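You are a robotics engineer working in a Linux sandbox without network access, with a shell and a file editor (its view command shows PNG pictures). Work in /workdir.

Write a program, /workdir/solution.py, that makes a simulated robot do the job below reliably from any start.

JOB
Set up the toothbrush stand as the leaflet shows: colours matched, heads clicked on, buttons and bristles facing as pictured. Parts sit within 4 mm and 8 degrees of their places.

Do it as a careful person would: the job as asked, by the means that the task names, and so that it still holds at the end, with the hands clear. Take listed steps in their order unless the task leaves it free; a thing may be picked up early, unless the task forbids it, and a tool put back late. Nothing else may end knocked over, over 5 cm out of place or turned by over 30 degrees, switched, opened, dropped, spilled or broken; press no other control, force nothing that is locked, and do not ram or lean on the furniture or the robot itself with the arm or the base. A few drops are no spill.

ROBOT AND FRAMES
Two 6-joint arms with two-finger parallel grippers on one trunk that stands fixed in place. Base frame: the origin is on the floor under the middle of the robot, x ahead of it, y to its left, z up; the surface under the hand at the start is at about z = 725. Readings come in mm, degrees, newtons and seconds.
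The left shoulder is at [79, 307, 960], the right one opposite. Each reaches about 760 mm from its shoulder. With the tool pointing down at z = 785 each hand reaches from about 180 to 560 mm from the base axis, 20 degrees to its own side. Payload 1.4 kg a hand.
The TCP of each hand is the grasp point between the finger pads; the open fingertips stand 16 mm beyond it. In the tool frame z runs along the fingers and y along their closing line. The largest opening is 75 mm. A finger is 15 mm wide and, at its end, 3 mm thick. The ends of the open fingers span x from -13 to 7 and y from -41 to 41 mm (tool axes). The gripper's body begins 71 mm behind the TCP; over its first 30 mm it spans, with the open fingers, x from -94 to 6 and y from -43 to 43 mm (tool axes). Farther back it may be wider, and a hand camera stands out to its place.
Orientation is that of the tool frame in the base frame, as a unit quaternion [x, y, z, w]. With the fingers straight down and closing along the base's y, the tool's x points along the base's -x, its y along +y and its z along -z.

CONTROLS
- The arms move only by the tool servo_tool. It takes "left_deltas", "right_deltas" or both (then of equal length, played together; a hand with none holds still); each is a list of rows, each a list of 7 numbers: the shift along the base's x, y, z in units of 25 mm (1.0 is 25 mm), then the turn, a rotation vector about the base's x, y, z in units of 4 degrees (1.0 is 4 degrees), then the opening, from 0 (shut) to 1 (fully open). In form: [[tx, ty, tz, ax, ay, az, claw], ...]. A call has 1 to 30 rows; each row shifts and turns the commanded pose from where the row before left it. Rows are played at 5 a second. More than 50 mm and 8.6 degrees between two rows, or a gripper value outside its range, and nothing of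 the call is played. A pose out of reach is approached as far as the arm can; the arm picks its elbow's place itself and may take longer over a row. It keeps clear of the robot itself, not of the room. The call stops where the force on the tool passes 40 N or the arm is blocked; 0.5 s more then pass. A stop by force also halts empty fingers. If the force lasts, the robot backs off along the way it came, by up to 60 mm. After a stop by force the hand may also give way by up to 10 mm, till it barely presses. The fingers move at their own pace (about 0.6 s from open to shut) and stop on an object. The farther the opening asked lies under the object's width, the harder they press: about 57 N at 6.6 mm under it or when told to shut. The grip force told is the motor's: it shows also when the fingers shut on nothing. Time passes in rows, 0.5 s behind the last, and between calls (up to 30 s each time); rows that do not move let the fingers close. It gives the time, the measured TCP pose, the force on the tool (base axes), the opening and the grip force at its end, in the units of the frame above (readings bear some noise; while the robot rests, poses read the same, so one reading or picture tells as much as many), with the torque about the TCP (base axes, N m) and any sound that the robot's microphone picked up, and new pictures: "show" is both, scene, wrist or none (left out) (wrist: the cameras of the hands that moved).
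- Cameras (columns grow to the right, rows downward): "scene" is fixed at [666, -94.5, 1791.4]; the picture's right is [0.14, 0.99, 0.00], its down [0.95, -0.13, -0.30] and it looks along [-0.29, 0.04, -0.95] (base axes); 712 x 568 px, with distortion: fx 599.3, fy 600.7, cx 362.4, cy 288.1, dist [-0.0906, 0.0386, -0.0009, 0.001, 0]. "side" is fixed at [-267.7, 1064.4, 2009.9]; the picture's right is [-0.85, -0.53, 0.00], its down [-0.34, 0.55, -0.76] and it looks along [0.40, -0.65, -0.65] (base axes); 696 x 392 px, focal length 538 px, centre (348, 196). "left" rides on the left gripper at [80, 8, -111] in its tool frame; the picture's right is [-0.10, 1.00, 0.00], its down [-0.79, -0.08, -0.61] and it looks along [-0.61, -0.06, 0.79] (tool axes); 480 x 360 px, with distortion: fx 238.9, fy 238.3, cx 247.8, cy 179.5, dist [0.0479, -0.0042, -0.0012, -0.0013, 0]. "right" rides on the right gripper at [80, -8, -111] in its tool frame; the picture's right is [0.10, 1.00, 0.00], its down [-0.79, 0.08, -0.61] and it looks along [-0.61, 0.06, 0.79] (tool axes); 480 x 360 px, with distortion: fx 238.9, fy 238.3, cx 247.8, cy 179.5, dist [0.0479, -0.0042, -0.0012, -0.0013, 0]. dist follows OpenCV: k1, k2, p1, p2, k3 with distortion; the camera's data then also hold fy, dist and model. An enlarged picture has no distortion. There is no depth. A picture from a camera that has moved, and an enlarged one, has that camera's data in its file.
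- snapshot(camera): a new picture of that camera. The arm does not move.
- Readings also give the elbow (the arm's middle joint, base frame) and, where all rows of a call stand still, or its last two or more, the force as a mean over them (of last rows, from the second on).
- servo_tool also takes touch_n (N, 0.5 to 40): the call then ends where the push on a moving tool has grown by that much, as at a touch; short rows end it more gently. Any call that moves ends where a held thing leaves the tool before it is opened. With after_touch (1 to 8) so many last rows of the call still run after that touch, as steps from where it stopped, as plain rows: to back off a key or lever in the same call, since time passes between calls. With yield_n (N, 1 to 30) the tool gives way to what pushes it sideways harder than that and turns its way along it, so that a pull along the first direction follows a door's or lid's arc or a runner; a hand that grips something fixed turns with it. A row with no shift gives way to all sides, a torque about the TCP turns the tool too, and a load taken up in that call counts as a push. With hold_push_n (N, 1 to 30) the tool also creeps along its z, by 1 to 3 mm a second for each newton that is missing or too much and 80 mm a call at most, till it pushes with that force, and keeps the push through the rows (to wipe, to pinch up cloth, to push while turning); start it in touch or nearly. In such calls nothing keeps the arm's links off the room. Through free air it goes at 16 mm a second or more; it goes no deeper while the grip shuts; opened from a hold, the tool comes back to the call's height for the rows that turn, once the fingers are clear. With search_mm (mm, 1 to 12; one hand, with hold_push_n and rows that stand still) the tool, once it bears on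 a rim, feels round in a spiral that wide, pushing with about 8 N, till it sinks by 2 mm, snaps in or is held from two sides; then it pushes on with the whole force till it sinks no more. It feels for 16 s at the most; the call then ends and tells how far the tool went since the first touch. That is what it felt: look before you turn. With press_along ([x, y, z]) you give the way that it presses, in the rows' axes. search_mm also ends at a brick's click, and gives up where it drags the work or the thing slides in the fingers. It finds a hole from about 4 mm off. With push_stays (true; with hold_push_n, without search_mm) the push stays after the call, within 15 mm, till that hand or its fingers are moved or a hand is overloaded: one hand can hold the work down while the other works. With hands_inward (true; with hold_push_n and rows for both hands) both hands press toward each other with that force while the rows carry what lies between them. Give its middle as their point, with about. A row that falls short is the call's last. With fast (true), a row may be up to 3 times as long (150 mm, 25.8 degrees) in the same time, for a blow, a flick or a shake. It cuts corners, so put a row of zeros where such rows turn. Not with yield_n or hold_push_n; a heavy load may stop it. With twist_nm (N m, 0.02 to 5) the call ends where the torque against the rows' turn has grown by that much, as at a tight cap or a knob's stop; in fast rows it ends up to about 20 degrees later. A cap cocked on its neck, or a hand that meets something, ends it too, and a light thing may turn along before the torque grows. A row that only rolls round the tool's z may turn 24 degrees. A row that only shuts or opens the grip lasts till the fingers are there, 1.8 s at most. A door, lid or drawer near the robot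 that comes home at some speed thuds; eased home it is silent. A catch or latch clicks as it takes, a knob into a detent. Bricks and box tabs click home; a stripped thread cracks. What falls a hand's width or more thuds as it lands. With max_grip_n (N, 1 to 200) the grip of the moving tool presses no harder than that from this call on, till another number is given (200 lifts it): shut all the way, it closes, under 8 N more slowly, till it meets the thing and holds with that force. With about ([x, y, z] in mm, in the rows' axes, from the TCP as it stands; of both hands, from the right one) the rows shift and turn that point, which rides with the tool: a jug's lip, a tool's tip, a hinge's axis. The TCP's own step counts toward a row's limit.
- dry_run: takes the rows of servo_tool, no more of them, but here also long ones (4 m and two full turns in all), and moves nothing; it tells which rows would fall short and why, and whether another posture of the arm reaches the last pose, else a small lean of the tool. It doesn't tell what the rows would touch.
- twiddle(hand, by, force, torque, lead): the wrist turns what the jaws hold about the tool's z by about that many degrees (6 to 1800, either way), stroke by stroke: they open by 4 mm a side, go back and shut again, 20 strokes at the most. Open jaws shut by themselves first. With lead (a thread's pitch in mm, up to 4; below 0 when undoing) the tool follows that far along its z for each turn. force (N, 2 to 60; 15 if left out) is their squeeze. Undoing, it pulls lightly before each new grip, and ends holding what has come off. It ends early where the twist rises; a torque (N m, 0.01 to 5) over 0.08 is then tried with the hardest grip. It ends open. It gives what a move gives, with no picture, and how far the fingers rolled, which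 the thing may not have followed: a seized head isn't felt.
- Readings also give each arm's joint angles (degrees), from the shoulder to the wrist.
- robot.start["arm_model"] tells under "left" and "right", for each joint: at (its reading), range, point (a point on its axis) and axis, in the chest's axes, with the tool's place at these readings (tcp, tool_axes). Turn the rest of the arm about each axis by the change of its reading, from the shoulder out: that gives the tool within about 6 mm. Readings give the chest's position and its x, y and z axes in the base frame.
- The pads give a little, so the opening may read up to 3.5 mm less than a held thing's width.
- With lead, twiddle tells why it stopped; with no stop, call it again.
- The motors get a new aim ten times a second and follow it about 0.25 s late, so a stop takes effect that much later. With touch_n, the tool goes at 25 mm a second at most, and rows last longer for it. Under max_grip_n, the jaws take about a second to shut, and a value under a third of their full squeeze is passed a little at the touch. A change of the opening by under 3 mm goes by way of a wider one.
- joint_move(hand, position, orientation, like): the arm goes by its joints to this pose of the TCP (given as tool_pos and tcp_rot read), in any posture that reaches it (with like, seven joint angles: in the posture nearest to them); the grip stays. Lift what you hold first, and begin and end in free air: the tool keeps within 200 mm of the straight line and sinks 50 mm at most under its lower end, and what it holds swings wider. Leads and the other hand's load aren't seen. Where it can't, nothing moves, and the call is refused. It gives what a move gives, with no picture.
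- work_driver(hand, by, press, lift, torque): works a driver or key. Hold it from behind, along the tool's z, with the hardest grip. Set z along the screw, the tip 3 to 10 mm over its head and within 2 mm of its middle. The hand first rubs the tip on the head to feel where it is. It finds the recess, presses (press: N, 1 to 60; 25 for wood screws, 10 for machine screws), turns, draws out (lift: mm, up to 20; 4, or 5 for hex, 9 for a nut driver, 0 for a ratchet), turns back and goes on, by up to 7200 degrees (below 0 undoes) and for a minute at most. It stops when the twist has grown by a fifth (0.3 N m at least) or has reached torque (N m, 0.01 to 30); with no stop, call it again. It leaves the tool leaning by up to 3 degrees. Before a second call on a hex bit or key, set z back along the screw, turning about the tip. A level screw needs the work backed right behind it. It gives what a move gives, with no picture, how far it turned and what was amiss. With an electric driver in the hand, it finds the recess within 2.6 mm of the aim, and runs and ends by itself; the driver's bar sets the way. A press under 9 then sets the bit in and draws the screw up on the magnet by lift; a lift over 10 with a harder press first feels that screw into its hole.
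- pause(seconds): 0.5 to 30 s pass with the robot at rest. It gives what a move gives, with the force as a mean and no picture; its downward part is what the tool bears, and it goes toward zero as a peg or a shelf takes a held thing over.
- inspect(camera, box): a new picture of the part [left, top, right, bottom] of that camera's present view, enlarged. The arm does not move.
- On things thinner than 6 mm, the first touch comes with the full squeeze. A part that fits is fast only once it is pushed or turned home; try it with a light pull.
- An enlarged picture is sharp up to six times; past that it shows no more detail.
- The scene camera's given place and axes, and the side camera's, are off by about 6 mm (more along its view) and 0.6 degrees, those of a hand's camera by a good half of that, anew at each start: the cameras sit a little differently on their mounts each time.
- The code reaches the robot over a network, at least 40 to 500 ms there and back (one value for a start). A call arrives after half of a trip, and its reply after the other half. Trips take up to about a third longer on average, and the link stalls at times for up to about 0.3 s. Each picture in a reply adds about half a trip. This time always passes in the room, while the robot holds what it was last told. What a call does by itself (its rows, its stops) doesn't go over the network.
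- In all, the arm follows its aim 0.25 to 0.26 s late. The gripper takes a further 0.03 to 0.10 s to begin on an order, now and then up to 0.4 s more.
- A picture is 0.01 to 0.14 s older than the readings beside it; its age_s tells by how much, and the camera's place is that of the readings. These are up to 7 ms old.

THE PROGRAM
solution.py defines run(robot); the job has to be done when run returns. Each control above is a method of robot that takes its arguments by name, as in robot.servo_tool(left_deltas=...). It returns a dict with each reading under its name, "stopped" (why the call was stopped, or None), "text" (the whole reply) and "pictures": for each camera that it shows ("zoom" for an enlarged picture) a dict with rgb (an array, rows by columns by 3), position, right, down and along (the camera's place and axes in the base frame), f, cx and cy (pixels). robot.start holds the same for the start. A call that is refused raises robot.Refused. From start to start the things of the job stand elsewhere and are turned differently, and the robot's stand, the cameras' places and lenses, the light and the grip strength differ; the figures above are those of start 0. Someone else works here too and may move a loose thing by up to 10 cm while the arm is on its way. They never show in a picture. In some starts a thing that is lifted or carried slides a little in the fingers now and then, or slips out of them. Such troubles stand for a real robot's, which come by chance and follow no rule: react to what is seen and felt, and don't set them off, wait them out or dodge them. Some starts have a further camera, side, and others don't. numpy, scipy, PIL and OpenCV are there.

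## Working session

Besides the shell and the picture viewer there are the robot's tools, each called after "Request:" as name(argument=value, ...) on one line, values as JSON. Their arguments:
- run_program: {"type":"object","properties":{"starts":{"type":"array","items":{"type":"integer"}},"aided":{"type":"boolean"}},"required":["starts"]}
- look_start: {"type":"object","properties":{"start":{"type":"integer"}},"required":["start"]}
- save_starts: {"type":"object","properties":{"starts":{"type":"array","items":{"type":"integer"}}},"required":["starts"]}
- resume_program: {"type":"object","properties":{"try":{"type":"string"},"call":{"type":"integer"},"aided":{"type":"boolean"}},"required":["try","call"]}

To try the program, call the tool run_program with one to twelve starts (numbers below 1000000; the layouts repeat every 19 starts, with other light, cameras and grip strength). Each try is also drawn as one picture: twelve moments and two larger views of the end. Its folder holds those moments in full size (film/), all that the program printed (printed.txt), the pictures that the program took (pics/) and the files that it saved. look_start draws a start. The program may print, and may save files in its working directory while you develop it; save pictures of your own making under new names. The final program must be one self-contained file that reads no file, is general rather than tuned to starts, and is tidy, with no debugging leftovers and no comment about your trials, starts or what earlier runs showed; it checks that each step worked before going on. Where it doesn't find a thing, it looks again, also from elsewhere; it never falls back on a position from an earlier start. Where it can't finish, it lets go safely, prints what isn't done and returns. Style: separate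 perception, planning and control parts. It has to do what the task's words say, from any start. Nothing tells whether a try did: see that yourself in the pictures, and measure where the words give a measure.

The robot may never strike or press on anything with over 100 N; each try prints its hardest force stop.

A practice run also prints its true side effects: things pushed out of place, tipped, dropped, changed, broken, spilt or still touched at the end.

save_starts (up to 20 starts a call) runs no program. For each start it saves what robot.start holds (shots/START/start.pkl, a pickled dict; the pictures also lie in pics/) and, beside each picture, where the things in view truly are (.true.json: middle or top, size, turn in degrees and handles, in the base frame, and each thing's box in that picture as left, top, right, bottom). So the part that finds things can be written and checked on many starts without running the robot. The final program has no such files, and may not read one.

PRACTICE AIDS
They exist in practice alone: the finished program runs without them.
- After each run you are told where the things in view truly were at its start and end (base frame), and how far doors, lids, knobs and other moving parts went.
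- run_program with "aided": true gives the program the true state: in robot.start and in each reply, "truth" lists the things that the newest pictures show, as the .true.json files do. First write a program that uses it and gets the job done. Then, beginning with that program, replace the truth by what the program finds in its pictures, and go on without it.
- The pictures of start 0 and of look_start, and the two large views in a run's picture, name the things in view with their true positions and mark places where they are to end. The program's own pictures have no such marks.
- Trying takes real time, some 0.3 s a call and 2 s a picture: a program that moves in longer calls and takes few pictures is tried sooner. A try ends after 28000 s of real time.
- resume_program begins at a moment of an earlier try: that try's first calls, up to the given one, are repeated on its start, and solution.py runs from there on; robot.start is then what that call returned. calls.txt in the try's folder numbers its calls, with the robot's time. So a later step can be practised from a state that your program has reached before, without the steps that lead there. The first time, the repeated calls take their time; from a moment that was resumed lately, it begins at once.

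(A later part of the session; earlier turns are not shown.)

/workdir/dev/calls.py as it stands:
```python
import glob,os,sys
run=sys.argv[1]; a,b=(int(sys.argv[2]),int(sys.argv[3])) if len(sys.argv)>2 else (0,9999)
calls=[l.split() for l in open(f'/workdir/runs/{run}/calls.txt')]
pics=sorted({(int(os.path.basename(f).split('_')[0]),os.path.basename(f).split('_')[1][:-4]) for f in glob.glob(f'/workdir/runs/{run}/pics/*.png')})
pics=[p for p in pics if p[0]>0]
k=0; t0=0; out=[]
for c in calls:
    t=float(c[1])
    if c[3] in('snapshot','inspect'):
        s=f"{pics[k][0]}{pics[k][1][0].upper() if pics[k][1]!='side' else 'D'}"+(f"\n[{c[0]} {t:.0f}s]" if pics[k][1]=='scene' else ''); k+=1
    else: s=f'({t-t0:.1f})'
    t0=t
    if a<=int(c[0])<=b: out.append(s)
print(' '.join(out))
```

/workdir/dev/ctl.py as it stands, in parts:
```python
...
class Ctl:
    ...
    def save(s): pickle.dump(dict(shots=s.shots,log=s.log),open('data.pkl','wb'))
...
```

Request:
run_program(starts=[219,220,221,222])

```text
start 219: the program ran to its end; ended at 915 s after 495 calls; force stops 0; side effects: none; picture: runs/029_start219/film.png
truly, at the start (base frame, mm): toothbrush stand middle [405.0, -48.0, 755.0], turned -22.0 degrees; toothbrush handle middle [299.0, 127.0, 805.0], turned -108.0 degrees; marker ring middle [456.0, -432.0, 729.0], turned 63.0 degrees; toothbrush handle middle [340.0, 251.0, 805.0], turned -108.0 degrees; marker ring middle [385.0, -189.0, 729.0], turned -85.0 degrees; toothbrush handle middle [319.0, 189.0, 805.0], turned -108.0 degrees; marker ring middle [255.0, -344.0, 729.0], turned 138.0 degrees; toothpaste dispenser middle [428.0, 146.0, 783.0], turned -130.0 degrees; rinsing beaker middle [522.0, -350.0, 763.0], turned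 -93.0 degrees; brush head middle [396.0, -275.0, 768.0], turned -92.0 degrees; brush head middle [394.0, -325.0, 768.0], turned -92.0 degrees; brush head middle [392.0, -375.0, 768.0], turned -92.0 degrees; handle holder middle [319.0, 189.0, 735.0], turned -108.0 degrees; brush head rack middle [369.0, -324.0, 736.0], turned -92.0 degrees
truly, at the end (base frame, mm): toothbrush stand middle [405.0, -48.0, 755.0], turned -22.0 degrees; toothbrush handle middle [297.0, -3.0, 811.0], turned -23.0 degrees; marker ring middle [297.0, -3.0, 863.0], turned 118.0 degrees; toothbrush handle middle [348.0, -24.0, 811.0], turned -23.0 degrees; marker ring middle [348.0, -23.0, 863.0], turned -66.0 degrees; toothbrush handle middle [399.0, -45.0, 811.0], turned -22.0 degrees; marker ring middle [399.0, -45.0, 863.0], turned -126.0 degrees; toothpaste dispenser middle [449.0, -67.0, 795.0], turned 112.0 degrees; rinsing beaker middle [510.0, -93.0, 775.0], turned -69.0 degrees; brush head middle [296.0, -6.0, 903.0], turned -22.0 degrees; brush head middle [347.0, -27.0, 903.0], turned -22.0 degrees; brush head middle [398.0, -48.0, 903.0], turned -21.0 degrees; brush head rack middle [369.0, -324.0, 736.0], turned -92.0 degrees; handle holder middle [318.0, 190.0, 735.0], turned -109.0 degrees
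Trouble: stopped in row 8 (right hand): the held thing left the tool; the commanded pose is now the measured one.
The stand is set up.

start 220: the program ran to its end; ended at 1687 s after 798 calls; force stops 0; side effects: none; picture: runs/029_start220/film.png
truly, at the start (base frame, mm): toothbrush stand middle [529.0, 80.0, 755.0], turned 7.0 degrees; toothbrush handle middle [386.0, 228.0, 805.0], turned -79.0 degrees; marker ring middle [387.0, -231.0, 729.0], turned 35.0 degrees; toothbrush handle middle [361.0, 355.0, 805.0], turned -79.0 degrees; marker ring middle [662.0, -398.0, 729.0], turned 6.0 degrees; toothbrush handle middle [374.0, 291.0, 805.0], turned -79.0 degrees; marker ring middle [575.0, -346.0, 729.0], turned 54.0 degrees; toothpaste dispenser middle [490.0, 297.0, 783.0], turned -88.0 degrees; rinsing beaker middle [482.0, -69.0, 763.0], turned 165.0 degrees; brush head middle [540.0, -153.0, 768.0], turned -81.0 degrees; brush head middle [548.0, -202.0, 768.0], turned -81.0 degrees; brush head middle [556.0, -251.0, 768.0], turned -81.0 degrees; handle holder middle [374.0, 291.0, 735.0], turned -79.0 degrees; brush head rack middle [523.0, -206.0, 736.0], turned -81.0 degrees
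truly, at the end (base frame, mm): toothbrush stand middle [480.0, 53.0, 755.0], turned 18.0 degrees; toothbrush handle middle [368.0, 18.0, 811.0], turned 18.0 degrees; marker ring middle [369.0, 18.0, 863.0], turned 76.0 degrees; toothbrush handle middle [420.0, 34.0, 811.0], turned 19.0 degrees; marker ring middle [420.0, 34.0, 863.0], turned 71.0 degrees; toothbrush handle middle [472.0, 51.0, 811.0], turned 18.0 degrees; marker ring middle [472.0, 51.0, 863.0], turned 90.0 degrees; toothpaste dispenser middle [525.0, 68.0, 795.0], turned -115.0 degrees; rinsing beaker middle [587.0, 87.0, 775.0], turned 172.0 degrees; brush head middle [369.0, 15.0, 903.0], turned 21.0 degrees; brush head middle [421.0, 32.0, 903.0], turned 18.0 degrees; brush head middle [473.0, 48.0, 903.0], turned 19.0 degrees; handle holder middle [373.0, 291.0, 735.0], turned -79.0 degrees
Trouble: a pose is out of the right arm's reach.
Trouble: a pose is out of the right arm's reach.
Trouble: no free way for the left arm.
Trouble: no free way for the left arm.
Trouble: no free way for the left arm.
Trouble: no free way for the left arm.
The stand is set up.

start 221: the program ran to its end; ended at 909 s after 514 calls; force stops 0; side effects: none; picture: runs/029_start221/film.png
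truly, at the start (base frame, mm): toothbrush stand middle [492.0, -55.0, 755.0], turned -95.0 degrees; toothbrush handle middle [297.0, 132.0, 805.0], turned -84.0 degrees; marker ring middle [249.0, -82.0, 729.0], turned -6.0 degrees; toothbrush handle middle [283.0, 261.0, 805.0], turned -84.0 degrees; marker ring middle [313.0, -407.0, 729.0], turned 49.0 degrees; toothbrush handle middle [290.0, 197.0, 805.0], turned -84.0 degrees; marker ring middle [390.0, 0.0, 729.0], turned 87.0 degrees; toothpaste dispenser middle [480.0, 166.0, 783.0], turned -122.0 degrees; rinsing beaker middle [502.0, -325.0, 763.0], turned 122.0 degrees; brush head middle [309.0, -188.0, 768.0], turned -96.0 degrees; brush head middle [303.0, -238.0, 768.0], turned -96.0 degrees; brush head middle [298.0, -288.0, 768.0], turned -96.0 degrees; brush head rack middle [278.0, -235.0, 736.0], turned -96.0 degrees; handle holder middle [290.0, 197.0, 735.0], turned -84.0 degrees
truly, at the end (base frame, mm): toothbrush stand middle [492.0, -55.0, 755.0], turned -95.0 degrees; toothbrush handle middle [502.0, 62.0, 811.0], turned -95.0 degrees; marker ring middle [502.0, 62.0, 863.0], turned 20.0 degrees; toothbrush handle middle [498.0, 7.0, 811.0], turned -95.0 degrees; marker ring middle [498.0, 7.0, 863.0], turned 122.0 degrees; toothbrush handle middle [493.0, -48.0, 811.0], turned -94.0 degrees; marker ring middle [494.0, -48.0, 863.0], turned 73.0 degrees; toothpaste dispenser middle [488.0, -102.0, 795.0], turned -93.0 degrees; rinsing beaker middle [483.0, -166.0, 775.0], turned -168.0 degrees; brush head middle [499.0, 62.0, 903.0], turned -95.0 degrees; brush head middle [496.0, 7.0, 903.0], turned -97.0 degrees; brush head middle [490.0, -48.0, 903.0], turned -93.0 degrees;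 handle holder middle [288.0, 193.0, 735.0], turned -84.0 degrees; brush head rack middle [278.0, -234.0, 736.0], turned -97.0 degrees
The stand is set up.

start 222: the program ran to its end; ended at 906 s after 528 calls; force stops 0; side effects: none; picture: runs/029_start222/film.png
truly, at the start (base frame, mm): toothbrush stand middle [584.0, 123.0, 755.0], turned 122.0 degrees; toothbrush handle middle [339.0, 269.0, 805.0], turned -106.0 degrees; marker ring middle [353.0, 7.0, 729.0], turned 85.0 degrees; toothbrush handle middle [375.0, 394.0, 805.0], turned -106.0 degrees; marker ring middle [696.0, -97.0, 729.0], turned -164.0 degrees; toothbrush handle middle [357.0, 331.0, 805.0], turned -106.0 degrees; marker ring middle [418.0, -195.0, 737.0], turned 57.0 degrees; toothpaste dispenser middle [508.0, 415.0, 783.0], turned -127.0 degrees; rinsing beaker middle [402.0, 159.0, 763.0], turned -72.0 degrees; brush head middle [487.0, -115.0, 768.0], turned -94.0 degrees; brush head middle [483.0, -165.0, 768.0], turned -94.0 degrees; brush head middle [480.0, -215.0, 768.0], turned -94.0 degrees; brush head rack middle [458.0, -163.0, 736.0], turned -94.0 degrees; handle holder middle [357.0, 331.0, 735.0], turned -106.0 degrees
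truly, at the end (base frame, mm): toothbrush stand middle [356.0, 20.0, 755.0], turned -106.0 degrees; toothbrush handle middle [388.0, 133.0, 811.0], turned -106.0 degrees; marker ring middle [388.0, 133.0, 863.0], turned 86.0 degrees; toothbrush handle middle [373.0, 81.0, 811.0], turned -107.0 degrees; marker ring middle [373.0, 80.0, 863.0], turned -128.0 degrees; toothbrush handle middle [357.0, 28.0, 811.0], turned -106.0 degrees; marker ring middle [357.0, 28.0, 863.0], turned 143.0 degrees; toothpaste dispenser middle [342.0, -24.0, 795.0], turned 176.0 degrees; rinsing beaker middle [324.0, -89.0, 775.0], turned -116.0 degrees; brush head middle [385.0, 134.0, 903.0], turned -109.0 degrees; brush head middle [370.0, 81.0, 903.0], turned -105.0 degrees; brush head middle [354.0, 28.0, 903.0], turned -106.0 degrees; handle holder middle [355.0, 331.0, 735.0], turned -106.0 degrees
The stand is set up.
```

```bash
cd /workdir; cp -r src tmp/src_029; python dev/calls.py 029_start220 | cut -c1-330
```

```text
(5.2) 3L 4R (3.0) 6L 7R (2.2) 10L 11R (5.7) (4.2) 15S
[12 24s] 16D (31.7) (2.4) 20L (2.5) 23L 24Z (1.9) 26Z (2.6) 29Z (2.3) 31Z (2.1) (3.4) 35L (3.8) 37L (2.0) (1.2) (2.2) 42L 43Z (6.7) 46L (3.8) 48L 49Z (2.3) 52Z (1.6) 54Z (2.3) 57Z (1.6) 59Z (1.6) 61Z (1.6) (2.2) 65Z (6.7) 68L (3.3) 70L 71Z (2.2) 74Z (2.8) (1.8) (1.5) (1.1) (2.2) 81L 82Z 83S
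[68 140s] (9.5) (1.4) 87R 88Z (8.6) 91L (3.9) 93L 94Z (2.3) 96Z (2.2) 99Z (1.7) (2.2) 102Z (7.6) (1.4) (11.0) (2.4) 109L (2.9) 111L 112Z (2.0) 114Z (1.6) 117Z (2.8) (1.8) (1.5) (1.3) (2.4) 123L 124Z 126S
[104 218s] (9.7) (2.7) 130R 131Z (7.6) 133L (4.1) 136L 137Z (2.4) 139Z (2.1) 141Z (1.6) 143Z (1.6) (2.2) 146Z (7.5) (2.8) (7.1) (1.0) 152L (4.0) 155L 156Z (2.2) 158Z (3.4) (1.8) (1.4) (1.2) (2.2) 164L 165Z 166S
[140 293s] (9.2) (3.6) 169R 170Z (6.3) 173R (2.7) 175R 176Z (2.3) 178Z (1.9) 180Z (1.4) (2.2) 183Z (7.4) (4.0) (4.6) 188R (3.1) 190R (8.0) (2.8) 194L (2.1) 196Z 197Z (2.3) 199Z 200Z (1.6) 202Z 203Z (3.0) (1.2) (1.2) (2.2) 209R 210Z 211S
[181 375s] (6.8) 213R (2.1) 215R 216Z (2.4) 218Z (1.9) 220Z (1.5) (2.4) 223Z (7.4) (3.0) (6.2) 228R (2.8) 230R (8.2) (1.0) 234L (2.0) 236Z 237Z (1.8) 239Z 240Z (2.4) 242Z 243Z (1.7) 245Z 246Z (1.8) 248Z 249Z (3.1) (1.2) (1.2) (2.4) 255R 256Z 257S
[224 448s] (6.2) 259R (1.9) 261R 262Z (2.2) 264Z (2.1) 266Z (1.5) 268Z (1.5) 270Z (1.4) (2.2) 273Z (7.3) (1.0) (5.1) 278R (2.6) 280R (8.3) (1.4) 283L (2.0) 285Z 286Z (2.4) 288Z 289Z (1.5) 292Z 293Z (1.6) 295Z 296Z (1.5) 298Z 299Z (1.6) 301Z 302Z (3.0) (1.2) (1.2) (2.3) 307R 308Z 309S
[274 523s] (4.4) 311R (2.9) 313R 314Z (2.4) 316Z (2.3) 318Z (1.7) 320Z (1.6) 322Z (1.6) (2.4) 325Z (7.6) (1.2) (5.0) 330R (3.2) 332R 333Z (10.8) (4.4) 336L (2.4) 338Z 339Z (1.6) 342Z 343Z (1.6) 345Z 346Z (1.7) 348Z 349Z (1.5) 351Z 352Z (3.2) (1.6) (2.7) (1.7) (1.3) (2.4) 359R 360Z 361S
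[324 608s] (8.3) (1.0) 364R (3.1) 366R 367Z (2.5) 369Z (2.0) 371Z (1.6) 373Z (1.7) 375Z (1.9) (2.4) 378Z (7.2) (3.6) (6.1) 383R (3.1) 385R 386Z (8.4) (1.6) 389L (2.0) 391Z 392Z (1.8) 394Z 395Z (1.7) 397Z 398Z (2.0) 401Z 402Z (2.0) 404Z 405Z (3.2) (1.6) (3.1) (2.0) (1.2) (2.4) 412R 413Z 414S
[375 698s] (8.8) 416R 417Z (5.8) 419R 420Z (5.9) 422R 423Z (7.7) (3.6) (4.5) 428L (5.7) 430L 431Z (1.7) 433Z (2.8) 435Z (2.5) 437Z (1.9) 439Z (1.9) 441Z (1.9) (4.4) (2.4) (1.2) (2.4) 447L 448Z 449S
[409 772s] (9.2) (2.4) 452R 453Z (5.8) 455R 456Z (4.8) 458R 459Z (7.6) 461R 462Z (8.6) (1.2) 466R (2.1) 468R 469Z (2.4) 471Z (2.2) 473Z (1.7) (2.5) 476Z (7.4) (3.2) (7.1) (1.6) 481R (3.6) 483R 484Z (8.3) (1.2) 488L (1.8) (1.2) (1.6) (1.1) 493S
[451 869s] (7.5) (1.3) (7.2) 497R (2.3) 499R 500Z (8.4) (1.0) 503L (2.1) 505Z 506Z (1.8) 508Z 509Z (2.1) 511Z 512Z (1.6) 514Z 515Z (1.8) 517Z 518Z (3.1) (1.7) (3.2) (2.0) (2.4) (2.6) (3.0) 527R 528Z (2.4) 530Z 531Z (1.6) 533Z 534Z (1.9) (1.2) (1.6) (1.1) 539S
[496 946s] (8.8) (1.2) 542R (3.1) 544R 545Z (2.3) 547Z (2.2) (2.0) (1.2) (1.2) (2.4) 553R 554Z 555S
[512 974s] 556Z 557R (3.4) 559R 560Z (2.4) 562Z (2.0) 564Z (1.6) 566Z (1.7) (2.2) 569Z 570R (5.9) 572R 573Z (2.1) (2.0) (1.2) (1.3) (2.2) 579R 580Z 581S
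[538 1016s] (8.1) (2.2) (18.3) 585S
[542 1063s] (19.9) 587S
[544 1099s] (16.3) 589S
[546 1127s] (15.9) 591S
[548 1157s] (5.5) 593L (3.0) 595L 596Z (2.3) 598Z (2.0) 600Z (1.4) 602Z (1.5) 604Z (1.5) (2.3) 607Z (4.3) 609L (3.0) 611L (2.2) 613Z (1.6) 615Z (2.9) (1.8) (1.4) (1.2) (2.4) 621L 622Z 623S
[580 1203s] (10.6) 625L (3.7) 627L 628Z (2.3) 630Z (2.2) 632Z (1.5) 634Z (1.6) 636Z (2.0) (2.4) 639Z (10.3) 641L (3.5) 643L (8.1) (3.8) 646R (1.7) 648Z 649Z (3.3) 651Z 652Z (1.7) 655Z 656Z (2.9) (1.2) (1.3) (2.3) 661L 662Z 663S
[619 1278s] (7.5) (4.2) (7.0) (3.8) 668S
[624 1300s] 669Z (8.8) (1.8) 672L (3.2) 674L 675Z (2.4) 677Z (2.3) 679Z (1.7) 681Z (1.8) 683Z (1.6) (1.9) (1.1) (1.2) (2.2) 689L 690Z 691S
[647 1336s] (8.5) (3.4) 694R 695Z (4.5) 697R 698Z (5.0) 700R 701Z (13.3) (6.8) (1.9) 705L (3.6) 707L 708Z (2.3) 710Z (1.6) 712Z (2.3) 714Z (1.7) 716Z (1.7) 718Z (1.6) (2.2) 721Z (7.3) (3.1) (13.0) (6.8) (6.8) 728L (2.5) 730L 731Z (8.0) (1.7) 734R (2.2) 736Z 737Z (2.0) 739Z 740Z (1.6) 742Z 743Z (1.6) 745Z 746Z (1.7) 748Z 749Z (3.
[713 1485s] (5.4) 760L 761Z (7.9) (1.8) (2.0) 765L (5.0) 767L 768Z (2.1) 770Z (2.7) 772Z (2.2) 774Z (1.8) 776Z (1.7) 778Z (1.8) (6.8) (5.4) (2.0) (1.2) (2.4) 785L 786Z 787S
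[742 1543s] (9.0) (3.0) 790R 791Z (6.8) 793R 794Z (8.5) (3.4) (7.9) (2.7) 799L (5.5) 801L 802Z (1.9) 804Z (2.5) 806Z (2.0) 808Z (1.7) 810Z (1.6) (1.8) (1.2) (1.2) (2.2) 816L 817Z 818S
[773 1613s] (7.7) (4.0) 821R 822Z (3.9) 824R 825Z (7.5) (3.0) (7.0) (3.6) 830S
[785 1652s] 831Z (7.7) (2.4) 834R 835Z (5.6) 837R 838Z (3.8) 840R 841Z (7.4) (3.8)
```

```bash
cd /workdir && cat src/*.py | diff -q - solution.py; md5sum solution.py; wc -l solution.py; ls
```

```text
f7dab3d07dd1bf4eb3ebc535f2a38fba  solution.py
2935 solution.py
dev
pics
runs
shots
solution.py
src
start0
tmp
```

Request:
run_program(starts=[223,224,225,226,227,228])

```text
start 223: the program ran to its end; ended at 1014 s after 633 calls; force stops 0; side effects: none; picture: runs/030_start223/film.png
truly, at the start (base frame, mm): toothbrush stand middle [603.0, 3.0, 755.0], turned 15.0 degrees; toothbrush handle middle [432.0, 196.0, 805.0], turned -95.0 degrees; marker ring middle [525.0, -407.0, 729.0], turned -18.0 degrees; toothbrush handle middle [443.0, 325.0, 805.0], turned -95.0 degrees; marker ring middle [768.0, -346.0, 729.0], turned 80.0 degrees; toothbrush handle middle [437.0, 261.0, 805.0], turned -95.0 degrees; marker ring middle [556.0, -366.0, 729.0], turned 102.0 degrees; toothpaste dispenser middle [564.0, 234.0, 783.0], turned -67.0 degrees; rinsing beaker middle [642.0, -213.0, 763.0], turned -41.0 degrees; brush head middle [474.0, -181.0, 768.0], turned -74.0 degrees; brush head middle [488.0, -229.0, 768.0], turned -74.0 degrees; brush head middle [502.0, -277.0, 768.0], turned -74.0 degrees; handle holder middle [437.0, 261.0, 735.0], turned -95.0 degrees; brush head rack middle [464.0, -236.0, 736.0], turned -74.0 degrees
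truly, at the end (base frame, mm): toothbrush stand middle [520.0, -55.0, 755.0], turned -31.0 degrees; toothbrush handle middle [420.0, 6.0, 811.0], turned -31.0 degrees; marker ring middle [420.0, 6.0, 863.0], turned 26.0 degrees; toothbrush handle middle [466.0, -22.0, 811.0], turned -31.0 degrees; marker ring middle [466.0, -21.0, 863.0], turned 113.0 degrees; toothbrush handle middle [514.0, -51.0, 811.0], turned -31.0 degrees; marker ring middle [514.0, -52.0, 863.0], turned 131.0 degrees; toothpaste dispenser middle [561.0, -79.0, 795.0], turned -33.0 degrees; rinsing beaker middle [616.0, -113.0, 775.0], turned -43.0 degrees; brush head middle [419.0, 3.0, 903.0], turned -31.0 degrees; brush head middle [465.0, -24.0, 903.0], turned -29.0 degrees; brush head middle [512.0, -54.0, 903.0], turned -31.0 degrees; handle holder middle [435.0, 260.0, 735.0], turned -95.0 degrees
Trouble: the orange ring is not where it was.
The stand is set up.

start 224: the program ran to its end; ended at 878 s after 529 calls; force stops 0; side effects: none; picture: runs/030_start224/film.png
truly, at the start (base frame, mm): toothbrush stand middle [440.0, -96.0, 755.0], turned -76.0 degrees; toothbrush handle middle [324.0, 129.0, 805.0], turned -86.0 degrees; marker ring middle [281.0, -247.0, 729.0], turned 56.0 degrees; toothbrush handle middle [315.0, 258.0, 805.0], turned -86.0 degrees; marker ring middle [535.0, -474.0, 729.0], turned 29.0 degrees; toothbrush handle middle [320.0, 193.0, 805.0], turned -86.0 degrees; marker ring middle [550.0, -94.0, 729.0], turned 98.0 degrees; toothpaste dispenser middle [668.0, 162.0, 783.0], turned -52.0 degrees; rinsing beaker middle [598.0, -366.0, 763.0], turned 63.0 degrees; brush head middle [447.0, -313.0, 768.0], turned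 -103.0 degrees; brush head middle [436.0, -362.0, 768.0], turned -103.0 degrees; brush head middle [424.0, -411.0, 768.0], turned -103.0 degrees; brush head rack middle [411.0, -356.0, 736.0], turned -103.0 degrees; handle holder middle [320.0, 193.0, 735.0], turned -86.0 degrees
truly, at the end (base frame, mm): toothbrush stand middle [440.0, -96.0, 755.0], turned -76.0 degrees; toothbrush handle middle [411.0, 19.0, 811.0], turned -76.0 degrees; marker ring middle [411.0, 19.0, 863.0], turned 58.0 degrees; toothbrush handle middle [424.0, -35.0, 811.0], turned -76.0 degrees; marker ring middle [425.0, -34.0, 863.0], turned 84.0 degrees; toothbrush handle middle [438.0, -88.0, 811.0], turned -75.0 degrees; marker ring middle [438.0, -88.0, 863.0], turned 109.0 degrees; toothpaste dispenser middle [451.0, -142.0, 795.0], turned -20.0 degrees; rinsing beaker middle [468.0, -205.0, 775.0], turned 41.0 degrees; brush head middle [408.0, 18.0, 903.0], turned -75.0 degrees; brush head middle [422.0, -35.0, 903.0], turned -76.0 degrees; brush head middle [435.0, -89.0, 903.0], turned -76.0 degrees; brush head rack middle [412.0, -356.0, 736.0], turned -103.0 degrees; handle holder middle [318.0, 191.0, 735.0], turned -86.0 degrees
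The stand is set up.

start 225: the program ran to its end; ended at 1094 s after 693 calls; force stops 0; side effects: none; picture: runs/030_start225/film.png
truly, at the start (base frame, mm): toothbrush stand middle [594.0, -16.0, 755.0], turned -178.0 degrees; toothbrush handle middle [408.0, 172.0, 805.0], turned -130.0 degrees; marker ring middle [388.0, -78.0, 729.0], turned 170.0 degrees; toothbrush handle middle [491.0, 272.0, 805.0], turned -130.0 degrees; marker ring middle [581.0, -312.0, 729.0], turned -90.0 degrees; toothbrush handle middle [450.0, 222.0, 805.0], turned -130.0 degrees; marker ring middle [372.0, 0.0, 729.0], turned -8.0 degrees; toothpaste dispenser middle [601.0, 67.0, 783.0], turned -128.0 degrees; rinsing beaker middle [409.0, -468.0, 763.0], turned -50.0 degrees; brush head middle [525.0, -249.0, 768.0], turned -99.0 degrees; brush head middle [517.0, -299.0, 768.0], turned -99.0 degrees; brush head middle [509.0, -348.0, 768.0], turned -99.0 degrees; handle holder middle [450.0, 222.0, 735.0], turned -130.0 degrees; brush head rack middle [492.0, -295.0, 736.0], turned -99.0 degrees
truly, at the end (base frame, mm): toothbrush stand middle [422.0, -123.0, 755.0], turned -111.0 degrees; toothbrush handle middle [465.0, -14.0, 811.0], turned -110.0 degrees; marker ring middle [465.0, -13.0, 863.0], turned 178.0 degrees; toothbrush handle middle [444.0, -65.0, 811.0], turned -111.0 degrees; marker ring middle [444.0, -65.0, 863.0], turned -51.0 degrees; toothbrush handle middle [425.0, -116.0, 811.0], turned -113.0 degrees; marker ring middle [425.0, -116.0, 863.0], turned -38.0 degrees; toothpaste dispenser middle [406.0, -168.0, 795.0], turned -84.0 degrees; rinsing beaker middle [382.0, -228.0, 775.0], turned 13.0 degrees; brush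 head middle [462.0, -13.0, 903.0], turned -110.0 degrees; brush head middle [441.0, -64.0, 903.0], turned -111.0 degrees; brush head middle [422.0, -115.0, 903.0], turned -112.0 degrees; brush head rack middle [491.0, -295.0, 736.0], turned -100.0 degrees
The stand is set up.

start 226: the program ran to its end; ended at 878 s after 465 calls; force stops 0; side effects: none; picture: runs/030_start226/film.png
truly, at the start (base frame, mm): toothbrush stand middle [417.0, -141.0, 755.0], turned -98.0 degrees; toothbrush handle middle [362.0, 132.0, 805.0], turned -105.0 degrees; marker ring middle [548.0, -266.0, 729.0], turned -164.0 degrees; toothbrush handle middle [396.0, 257.0, 805.0], turned -105.0 degrees; marker ring middle [581.0, -400.0, 729.0], turned 159.0 degrees; toothbrush handle middle [379.0, 195.0, 805.0], turned -105.0 degrees; marker ring middle [461.0, -452.0, 729.0], turned 171.0 degrees; toothpaste dispenser middle [527.0, 11.0, 783.0], turned -125.0 degrees; rinsing beaker middle [279.0, -262.0, 763.0], turned 80.0 degrees; brush head middle [386.0, -390.0, 768.0], turned -93.0 degrees; brush head middle [383.0, -440.0, 768.0], turned -93.0 degrees; brush head middle [380.0, -490.0, 768.0], turned -93.0 degrees; handle holder middle [379.0, 195.0, 735.0], turned -105.0 degrees; brush head rack middle [358.0, -438.0, 736.0], turned -93.0 degrees
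truly, at the end (base frame, mm): toothbrush stand middle [417.0, -141.0, 755.0], turned -98.0 degrees; toothbrush handle middle [433.0, -24.0, 811.0], turned -97.0 degrees; marker ring middle [433.0, -25.0, 863.0], turned 169.0 degrees; toothbrush handle middle [426.0, -78.0, 811.0], turned -97.0 degrees; marker ring middle [425.0, -78.0, 863.0], turned -165.0 degrees; toothbrush handle middle [419.0, -133.0, 811.0], turned -96.0 degrees; marker ring middle [419.0, -133.0, 863.0], turned -146.0 degrees; toothpaste dispenser middle [411.0, -187.0, 795.0], turned -116.0 degrees; rinsing beaker middle [404.0, -252.0, 775.0], turned 17.0 degrees; brush head middle [430.0, -24.0, 903.0], turned -96.0 degrees; brush head middle [423.0, -78.0, 903.0], turned -99.0 degrees; brush head middle [416.0, -132.0, 903.0], turned -98.0 degrees; brush head rack middle [358.0, -436.0, 736.0], turned -93.0 degrees
Trouble: the work has shifted.
The stand is set up.

start 227: the program ran to its end; ended at 892 s after 455 calls; force stops 0; side effects: none; picture: runs/030_start227/film.png
truly, at the start (base frame, mm): toothbrush stand middle [491.0, 9.0, 755.0], turned 5.0 degrees; toothbrush handle middle [416.0, 218.0, 805.0], turned -88.0 degrees; marker ring middle [244.0, -94.0, 729.0], turned -173.0 degrees; toothbrush handle middle [411.0, 348.0, 805.0], turned -88.0 degrees; marker ring middle [333.0, -402.0, 729.0], turned -99.0 degrees; toothbrush handle middle [414.0, 283.0, 805.0], turned -88.0 degrees; marker ring middle [620.0, -160.0, 729.0], turned 62.0 degrees; toothpaste dispenser middle [471.0, 144.0, 783.0], turned -109.0 degrees; rinsing beaker middle [305.0, -238.0, 763.0], turned -60.0 degrees; brush head middle [464.0, -272.0, 768.0], turned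 -101.0 degrees; brush head middle [454.0, -321.0, 768.0], turned -101.0 degrees; brush head middle [445.0, -370.0, 768.0], turned -101.0 degrees; handle holder middle [414.0, 283.0, 735.0], turned -88.0 degrees; brush head rack middle [430.0, -316.0, 736.0], turned -101.0 degrees
truly, at the end (base frame, mm): toothbrush stand middle [417.0, 39.0, 755.0], turned -31.0 degrees; toothbrush handle middle [316.0, 99.0, 811.0], turned -31.0 degrees; marker ring middle [316.0, 99.0, 863.0], turned -134.0 degrees; toothbrush handle middle [363.0, 72.0, 811.0], turned -30.0 degrees; marker ring middle [363.0, 72.0, 863.0], turned -19.0 degrees; toothbrush handle middle [410.0, 43.0, 811.0], turned -31.0 degrees; marker ring middle [410.0, 43.0, 863.0], turned 89.0 degrees; toothpaste dispenser middle [458.0, 15.0, 795.0], turned -138.0 degrees; rinsing beaker middle [514.0, -19.0, 775.0], turned -69.0 degrees; brush head middle [315.0, 97.0, 903.0], turned -29.0 degrees; brush head middle [361.0, 69.0, 903.0], turned -30.0 degrees; brush head middle [409.0, 41.0, 903.0], turned -31.0 degrees; handle holder middle [413.0, 283.0, 735.0], turned -88.0 degrees; brush head rack middle [429.0, -316.0, 736.0], turned -101.0 degrees
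The stand is set up.

start 228: the program ran to its end; ended at 824 s after 500 calls; force stops 0; side effects: none; picture: runs/030_start228/film.png
truly, at the start (base frame, mm): toothbrush stand middle [377.0, -76.0, 755.0], turned -78.0 degrees; toothbrush handle middle [374.0, 147.0, 805.0], turned -100.0 degrees; marker ring middle [328.0, -414.0, 729.0], turned -177.0 degrees; toothbrush handle middle [396.0, 275.0, 805.0], turned -100.0 degrees; marker ring middle [310.0, -317.0, 729.0], turned 138.0 degrees; toothbrush handle middle [385.0, 211.0, 805.0], turned -100.0 degrees; marker ring middle [590.0, -397.0, 729.0], turned -113.0 degrees; toothpaste dispenser middle [517.0, 175.0, 783.0], turned -85.0 degrees; rinsing beaker middle [508.0, 14.0, 763.0], turned -155.0 degrees; brush head middle [440.0, -320.0, 768.0], turned -90.0 degrees; brush head middle [440.0, -370.0, 768.0], turned -90.0 degrees; brush head middle [440.0, -420.0, 768.0], turned -90.0 degrees; brush head rack middle [415.0, -370.0, 736.0], turned -90.0 degrees; handle holder middle [385.0, 211.0, 735.0], turned -100.0 degrees
truly, at the end (base frame, mm): toothbrush stand middle [377.0, -76.0, 755.0], turned -78.0 degrees; toothbrush handle middle [354.0, 39.0, 811.0], turned -76.0 degrees; marker ring middle [354.0, 40.0, 863.0], turned -112.0 degrees; toothbrush handle middle [364.0, -15.0, 811.0], turned -78.0 degrees; marker ring middle [364.0, -16.0, 863.0], turned -148.0 degrees; toothbrush handle middle [376.0, -70.0, 811.0], turned -78.0 degrees; marker ring middle [376.0, -70.0, 863.0], turned -74.0 degrees; toothpaste dispenser middle [387.0, -122.0, 795.0], turned -80.0 degrees; rinsing beaker middle [400.0, -187.0, 775.0], turned 169.0 degrees; brush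 head middle [351.0, 39.0, 903.0], turned -77.0 degrees; brush head middle [361.0, -16.0, 903.0], turned -77.0 degrees; brush head middle [373.0, -70.0, 903.0], turned -79.0 degrees; brush head rack middle [415.0, -370.0, 736.0], turned -90.0 degrees; handle holder middle [384.0, 211.0, 735.0], turned -100.0 degrees
Trouble: stopped in row 24 (right hand): the held thing left the tool; the commanded pose is now the measured one.
The stand is set up.
```

View /workdir/runs/030_start223/film.png

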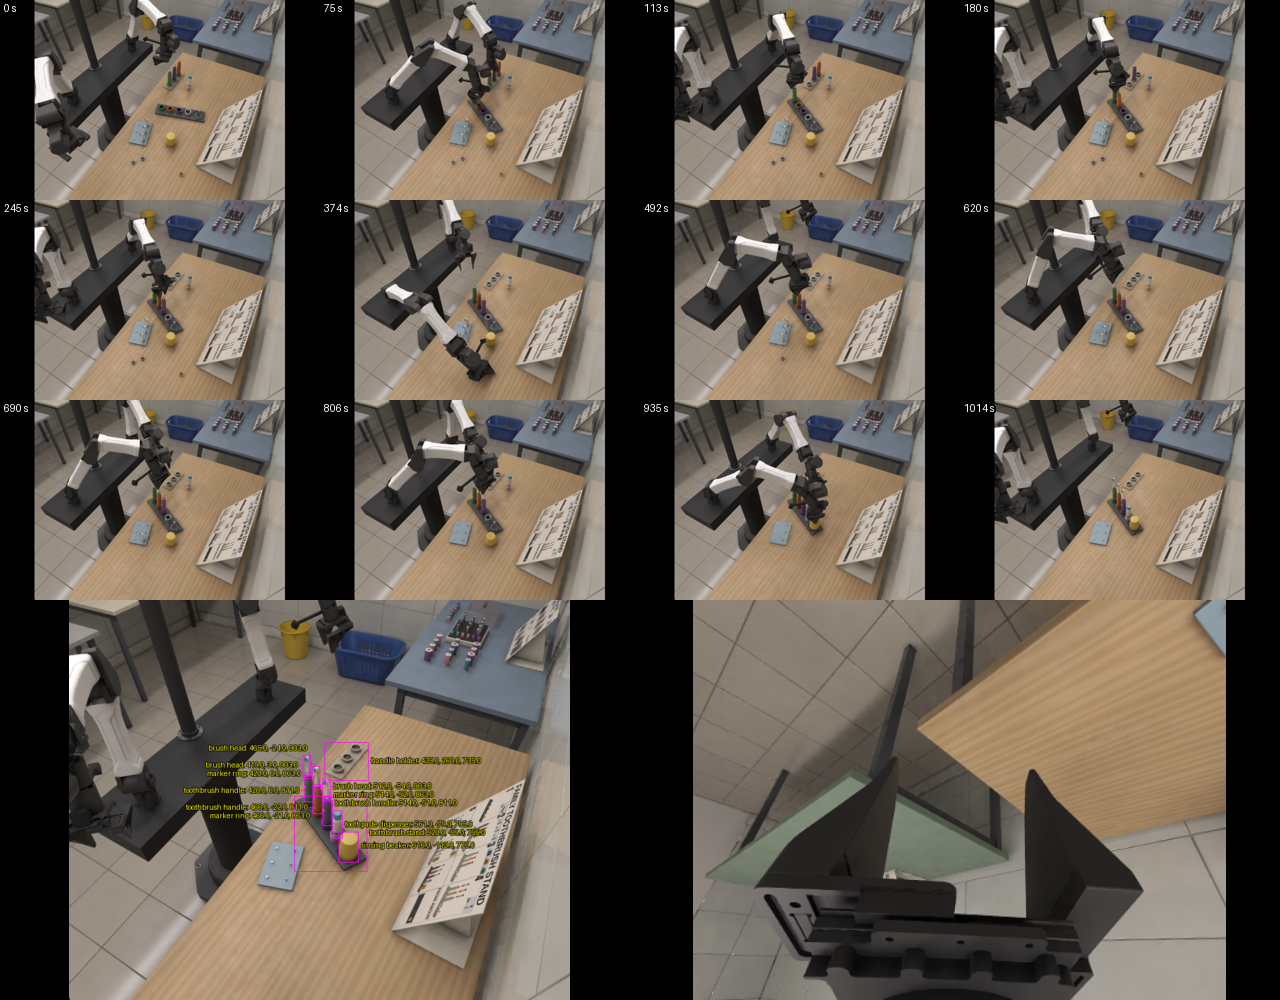

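```bash
cd /workdir; ls runs/030_start223 runs/030_start223/film; ls runs | tail -12; for s in 223 226 228; do echo == $s; cat runs/030_start$s/printed.txt; done; ls dev; cat dev/psheet.py
```

```text
runs/030_start223:
calls.txt
film
film.png
pics
printed.txt
solution.py

runs/030_start223/film:
00_0s.png
01_75s.png
02_113s.png
03_180s.png
04_245s.png
05_374s.png
06_492s.png
07_620s.png
08_690s.png
09_806s.png
10_935s.png
11_1014s.png
027_start218
028_start218
029_start219
029_start220
029_start221
029_start222
030_start223
030_start224
030_start225
030_start226
030_start227
030_start228
== 223
Trouble: the orange ring is not where it was.
The stand is set up.
== 226
Trouble: the work has shifted.
The stand is set up.
== 228
Trouble: stopped in row 24 (right hand): the held thing left the tool; the commanded pose is now the measured one.
The stand is set up.
__pycache__
armov.py
bench.py
brief.sh
btnfit.py
buttontest.py
calib.py
calls.py
ctl.py
data.py
dbg1.py
drops.json
droptest.py
dump.py
ed.py
exp1.py
exp2.py
feas.py
feas2.py
fishtest.py
harness.py
headfit.py
inhand.py
kin.py
lag.py
lag2.py
layout.py
lint.py
load.py
lyingtest.py
offline.py
paletest.py
pic.py
psheet.py
resume.py
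rim.py
searchtest.py
seattest.py
shape.json
shape.py
sheet.py
show.sh
state.py
stripes.py
stripes_data.py
topdown.py
tracer.py
track.py
tufteval.py
tufteval2.py
tufts.py
twisttest.py
use.sh
worst.py
yawbad.py
yawtest.py
yawtest2.py
import sys,glob
from PIL import Image, ImageDraw
fs=[]
for a in sys.argv[1:]:
    if '_start' in a: run=a
    else: fs.append(glob.glob(f'/workdir/runs/{run}/pics/{int(a):03d}_*.png')[0])
W=400
ims=[Image.open(f).convert('RGB') for f in fs]
n=min(4,len(ims)); H=330; o=Image.new('RGB',(W*n,H*((len(ims)+n-1)//n)))
for k,i in enumerate(ims):
    i.thumbnail((W,H)); ImageDraw.Draw(i).text((3,3),fs[k].split('/')[-1],fill=(255,0,0)); o.paste(i,(W*(k%n),H*(k//n)))
o.save('/workdir/tmp/v.png')
```

```bash
cd /workdir; cat > tmp/check030.py <<'EOF'
import numpy as np
# stand(x,y,yaw), handles, rings, heads, dispenser, beaker
D={
223:((520,-55,-31),[(420,6,-31),(466,-22,-31),(514,-51,-31)],[(420,6),(466,-21),(514,-52)],[(419,3,-31),(465,-24,-29),(512,-54,-31)],(561,-79),(616,-113)),
224:((440,-96,-76),[(411,19,-76),(424,-35,-76),(438,-88,-75)],[(411,19),(425,-34),(438,-88)],[(408,18,-75),(422,-35,-76),(435,-89,-76)],(451,-142),(468,-205)),
225:((422,-123,-111),[(465,-14,-110),(444,-65,-111),(425,-116,-113)],[(465,-13),(444,-65),(425,-116)],[(462,-13,-110),(441,-64,-111),(422,-115,-112)],(406,-168),(382,-228)),
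226:((417,-141,-98),[(433,-24,-97),(426,-78,-97),(419,-133,-96)],[(433,-25),(425,-78),(419,-133)],[(430,-24,-96),(423,-78,-99),(416,-132,-98)],(411,-187),(404,-252)),
227:((417,39,-31),[(316,99,-31),(363,72,-30),(410,43,-31)],[(316,99),(363,72),(410,43)],[(315,97,-29),(361,69,-30),(409,41,-31)],(458,15),(514,-19)),
228:((377,-76,-78),[(354,39,-76),(364,-15,-78),(376,-70,-78)],[(354,40),(364,-16),(376,-70)],[(351,39,-77),(361,-16,-77),(373,-70,-79)],(387,-122),(400,-187)),
}
for s,(st,H,R,B,d,b) in D.items():
    a=np.radians(st[2]); M=np.array([[np.cos(a),np.sin(a)],[-np.sin(a),np.cos(a)]])
    f=lambda p:tuple(np.round(M@(np.array(p[:2])-st[:2]),1).tolist())
    print(s,'H',[f(h)+(h[2]-st[2],) for h in H]); print('    R',[f(r) for r in R]); print('    B',[f(h)+(h[2]-st[2],) for h in B]); print('    disp',f(d),'beaker',f(b))
EOF
python tmp/check030.py; grep -n -i -E "^[A-Z_]*(SEAT|CUP|SOCKET|PLACE|BAY)[A-Z_]* *=" solution.py; for s in 223 224 225 226 227 228; do echo $s $(ls runs/030_start$s/pics/*.png | tail -8 | xargs -n1 basename); grep -c -i click runs/030_start$s/calls.txt; done
```

```text
223 H [(-117.1, 0.8, 0), (-63.3, 0.5, 0), (-7.2, 0.3, 0)]
    R [(-117.1, 0.8), (-63.8, 1.3), (-6.7, -0.5)]
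    B [(-116.4, -2.3, 0), (-63.1, -1.8, 2), (-7.4, -3.3, 0)]
    disp (47.5, 0.5) beaker (112.2, -0.3)
224 H [(-118.6, -0.3, 0), (-63.1, -0.8, 0), (-8.2, -0.0, 1)]
    R [(-118.6, -0.3), (-63.8, 0.4), (-8.2, -0.0)]
    B [(-118.4, -3.5, 1), (-63.5, -2.7, 0), (-8.0, -3.2, 0)]
    disp (47.3, -0.5) beaker (112.5, 0.8)
225 H [(-117.2, 1.1, 1), (-62.0, -0.2, 0), (-7.6, 0.3, -2)]
    R [(-118.1, 0.7), (-62.0, -0.2), (-7.6, 0.3)]
    B [(-117.0, -2.1, 1), (-61.9, -3.4, 0), (-7.5, -2.9, -1)]
    disp (47.7, 1.2) beaker (112.4, 0.3)
226 H [(-118.1, -0.4, 1), (-63.6, 0.1, 1), (-8.2, 0.9, 2)]
    R [(-117.1, -0.3), (-63.5, -0.8), (-8.2, 0.9)]
    B [(-117.7, -3.4, 2), (-63.2, -2.8, -1), (-8.8, -2.2, 0)]
    disp (46.4, 0.5) beaker (111.7, 2.6)
227 H [(-117.5, -0.6, 0), (-63.3, 0.5, 1), (-8.1, -0.2, 0)]
    R [(-117.5, -0.6), (-63.3, 0.5), (-8.1, -0.2)]
    B [(-117.3, -2.8, 2), (-63.5, -3.1, 1), (-7.9, -2.4, 0)]
    disp (47.5, 0.5) beaker (113.0, 0.2)
228 H [(-117.3, 1.4, 2), (-62.4, -0.0, 0), (-6.1, 0.3, 0)]
    R [(-118.2, 1.6), (-61.4, -0.2), (-6.1, 0.3)]
    B [(-117.9, -1.5, 1), (-62.0, -3.2, 1), (-6.7, -2.7, -1)]
    disp (47.1, 0.2) beaker (113.4, -0.6)
262:SOCKET_X = {'green': -117.5, 'orange': -62.5, 'purple': -7.5, 'white': 47.5}
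223 664_right.png 665_zoom.png 667_right.png 668_zoom.png 670_right.png 671_zoom.png 673_right.png 674_zoom.png
0
224 558_right.png 559_zoom.png 561_right.png 562_zoom.png 565_right.png 566_zoom.png 568_right.png 569_zoom.png
0
225 728_right.png 729_zoom.png 731_right.png 732_zoom.png 734_right.png 735_zoom.png 737_right.png 738_zoom.png
0
226 495_right.png 496_zoom.png 498_right.png 499_zoom.png 501_right.png 502_zoom.png 505_right.png 506_zoom.png
0
227 485_scene.png 486_zoom.png 488_right.png 489_zoom.png 491_right.png 492_zoom.png 494_right.png 495_zoom.png
0
228 529_right.png 530_zoom.png 532_right.png 533_zoom.png 535_right.png 536_zoom.png 539_right.png 540_zoom.png
0
```

```bash
cd /workdir; cat > tmp/ends.py <<'EOF'
import glob
from PIL import Image, ImageDraw
o=Image.new('RGB',(1920,1000))
for k,s in enumerate(range(223,229)):
    im=Image.open(f'runs/030_start{s}/film.png').convert('RGB').crop((60,600,580,1000)).resize((640,492),Image.LANCZOS)
    ImageDraw.Draw(im).text((4,4),str(s),fill=(255,0,0)); o.paste(im,(640*(k%3),500*(k//3)))
o.save('tmp/ends030.png')
o=Image.new('RGB',(1920,1020))
for k,s in enumerate(range(223,229)):
    f=sorted(glob.glob(f'runs/030_start{s}/film/*.png'))[-1]
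    im=Image.open(f).convert('RGB'); im.thumbnail((640,510))
    ImageDraw.Draw(im).text((4,4),str(s),fill=(255,0,0)); o.paste(im,(640*(k%3),510*(k//3)))
o.save('tmp/ends030b.png')
EOF
python tmp/ends.py; sed -n 255,285p solution.py; tail -5 runs/030_start224/calls.txt
```

```text
def facing_front(z):
    """Pose whose z points to the front at this height."""
    return shift(z=z) @ turn('x', 90)


SOCKET_X = {'green': -117.5, 'orange': -62.5, 'purple': -7.5, 'white': 47.5}
PEG_X, STAND_FLOOR, RIM_TOP, SOCKET_TOP, PEG_TOP = 112.5, 12.0, 17.0, 35.0, 60.0
HOLDER_X, HOLDER_FLOOR, HOLDER_TOP = (-65.0, 0.0, 65.0), 6.0, 20.0
RACK_X, RACK_Y, RACK_FLOOR, RACK_TOP = (-50.0, 0.0, 50.0), 27.5, 8.0, 22.0
SHOULDER_Z, NECK_Z, HANDLE_TOP, BUTTON_Z, DISC_Z = 122.0, 130.0, 148.0, 81.4, 64.2


def stand_solids():
    sockets = [lathe(colour, [(radius, STAND_FLOOR), (radius, SOCKET_TOP)], shift(x))
               for (colour, x), radius in zip(SOCKET_X.items(), (18.7, 18.7, 18.7, 19.2))]
    return [plate('slate', 305, 80, 0, STAND_FLOOR, 1.5), *sockets,
            lathe('slate', [(33, STAND_FLOOR), (33, RIM_TOP)], shift(PEG_X), traced=False),
            lathe('steel', [(6, STAND_FLOOR), (6, PEG_TOP)], shift(PEG_X), traced=False)]


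def holder_solids():
    cups = [lathe('white', [(19, 4), (19, HOLDER_TOP)], shift(x), traced=False) for x in HOLDER_X]
    return [plate('white', 200, 70, 1, 4, 0.5), *cups]


def rack_solids():
    pegs = [lathe('white', [(radius, RACK_FLOOR), (radius, RACK_TOP)], shift(x, y), traced=False)
            for x in RACK_X for y, radius in ((-RACK_Y, 3.7), (RACK_Y, 2.5))]
    return [plate('sky', 150, 100, RACK_FLOOR - 3, RACK_FLOOR, 1), *pegs]
525 869.3 s servo_tool
526 869.4 s snapshot
527 870.1 s inspect
528 877.4 s servo_tool
529 878.2 s servo_tool
```

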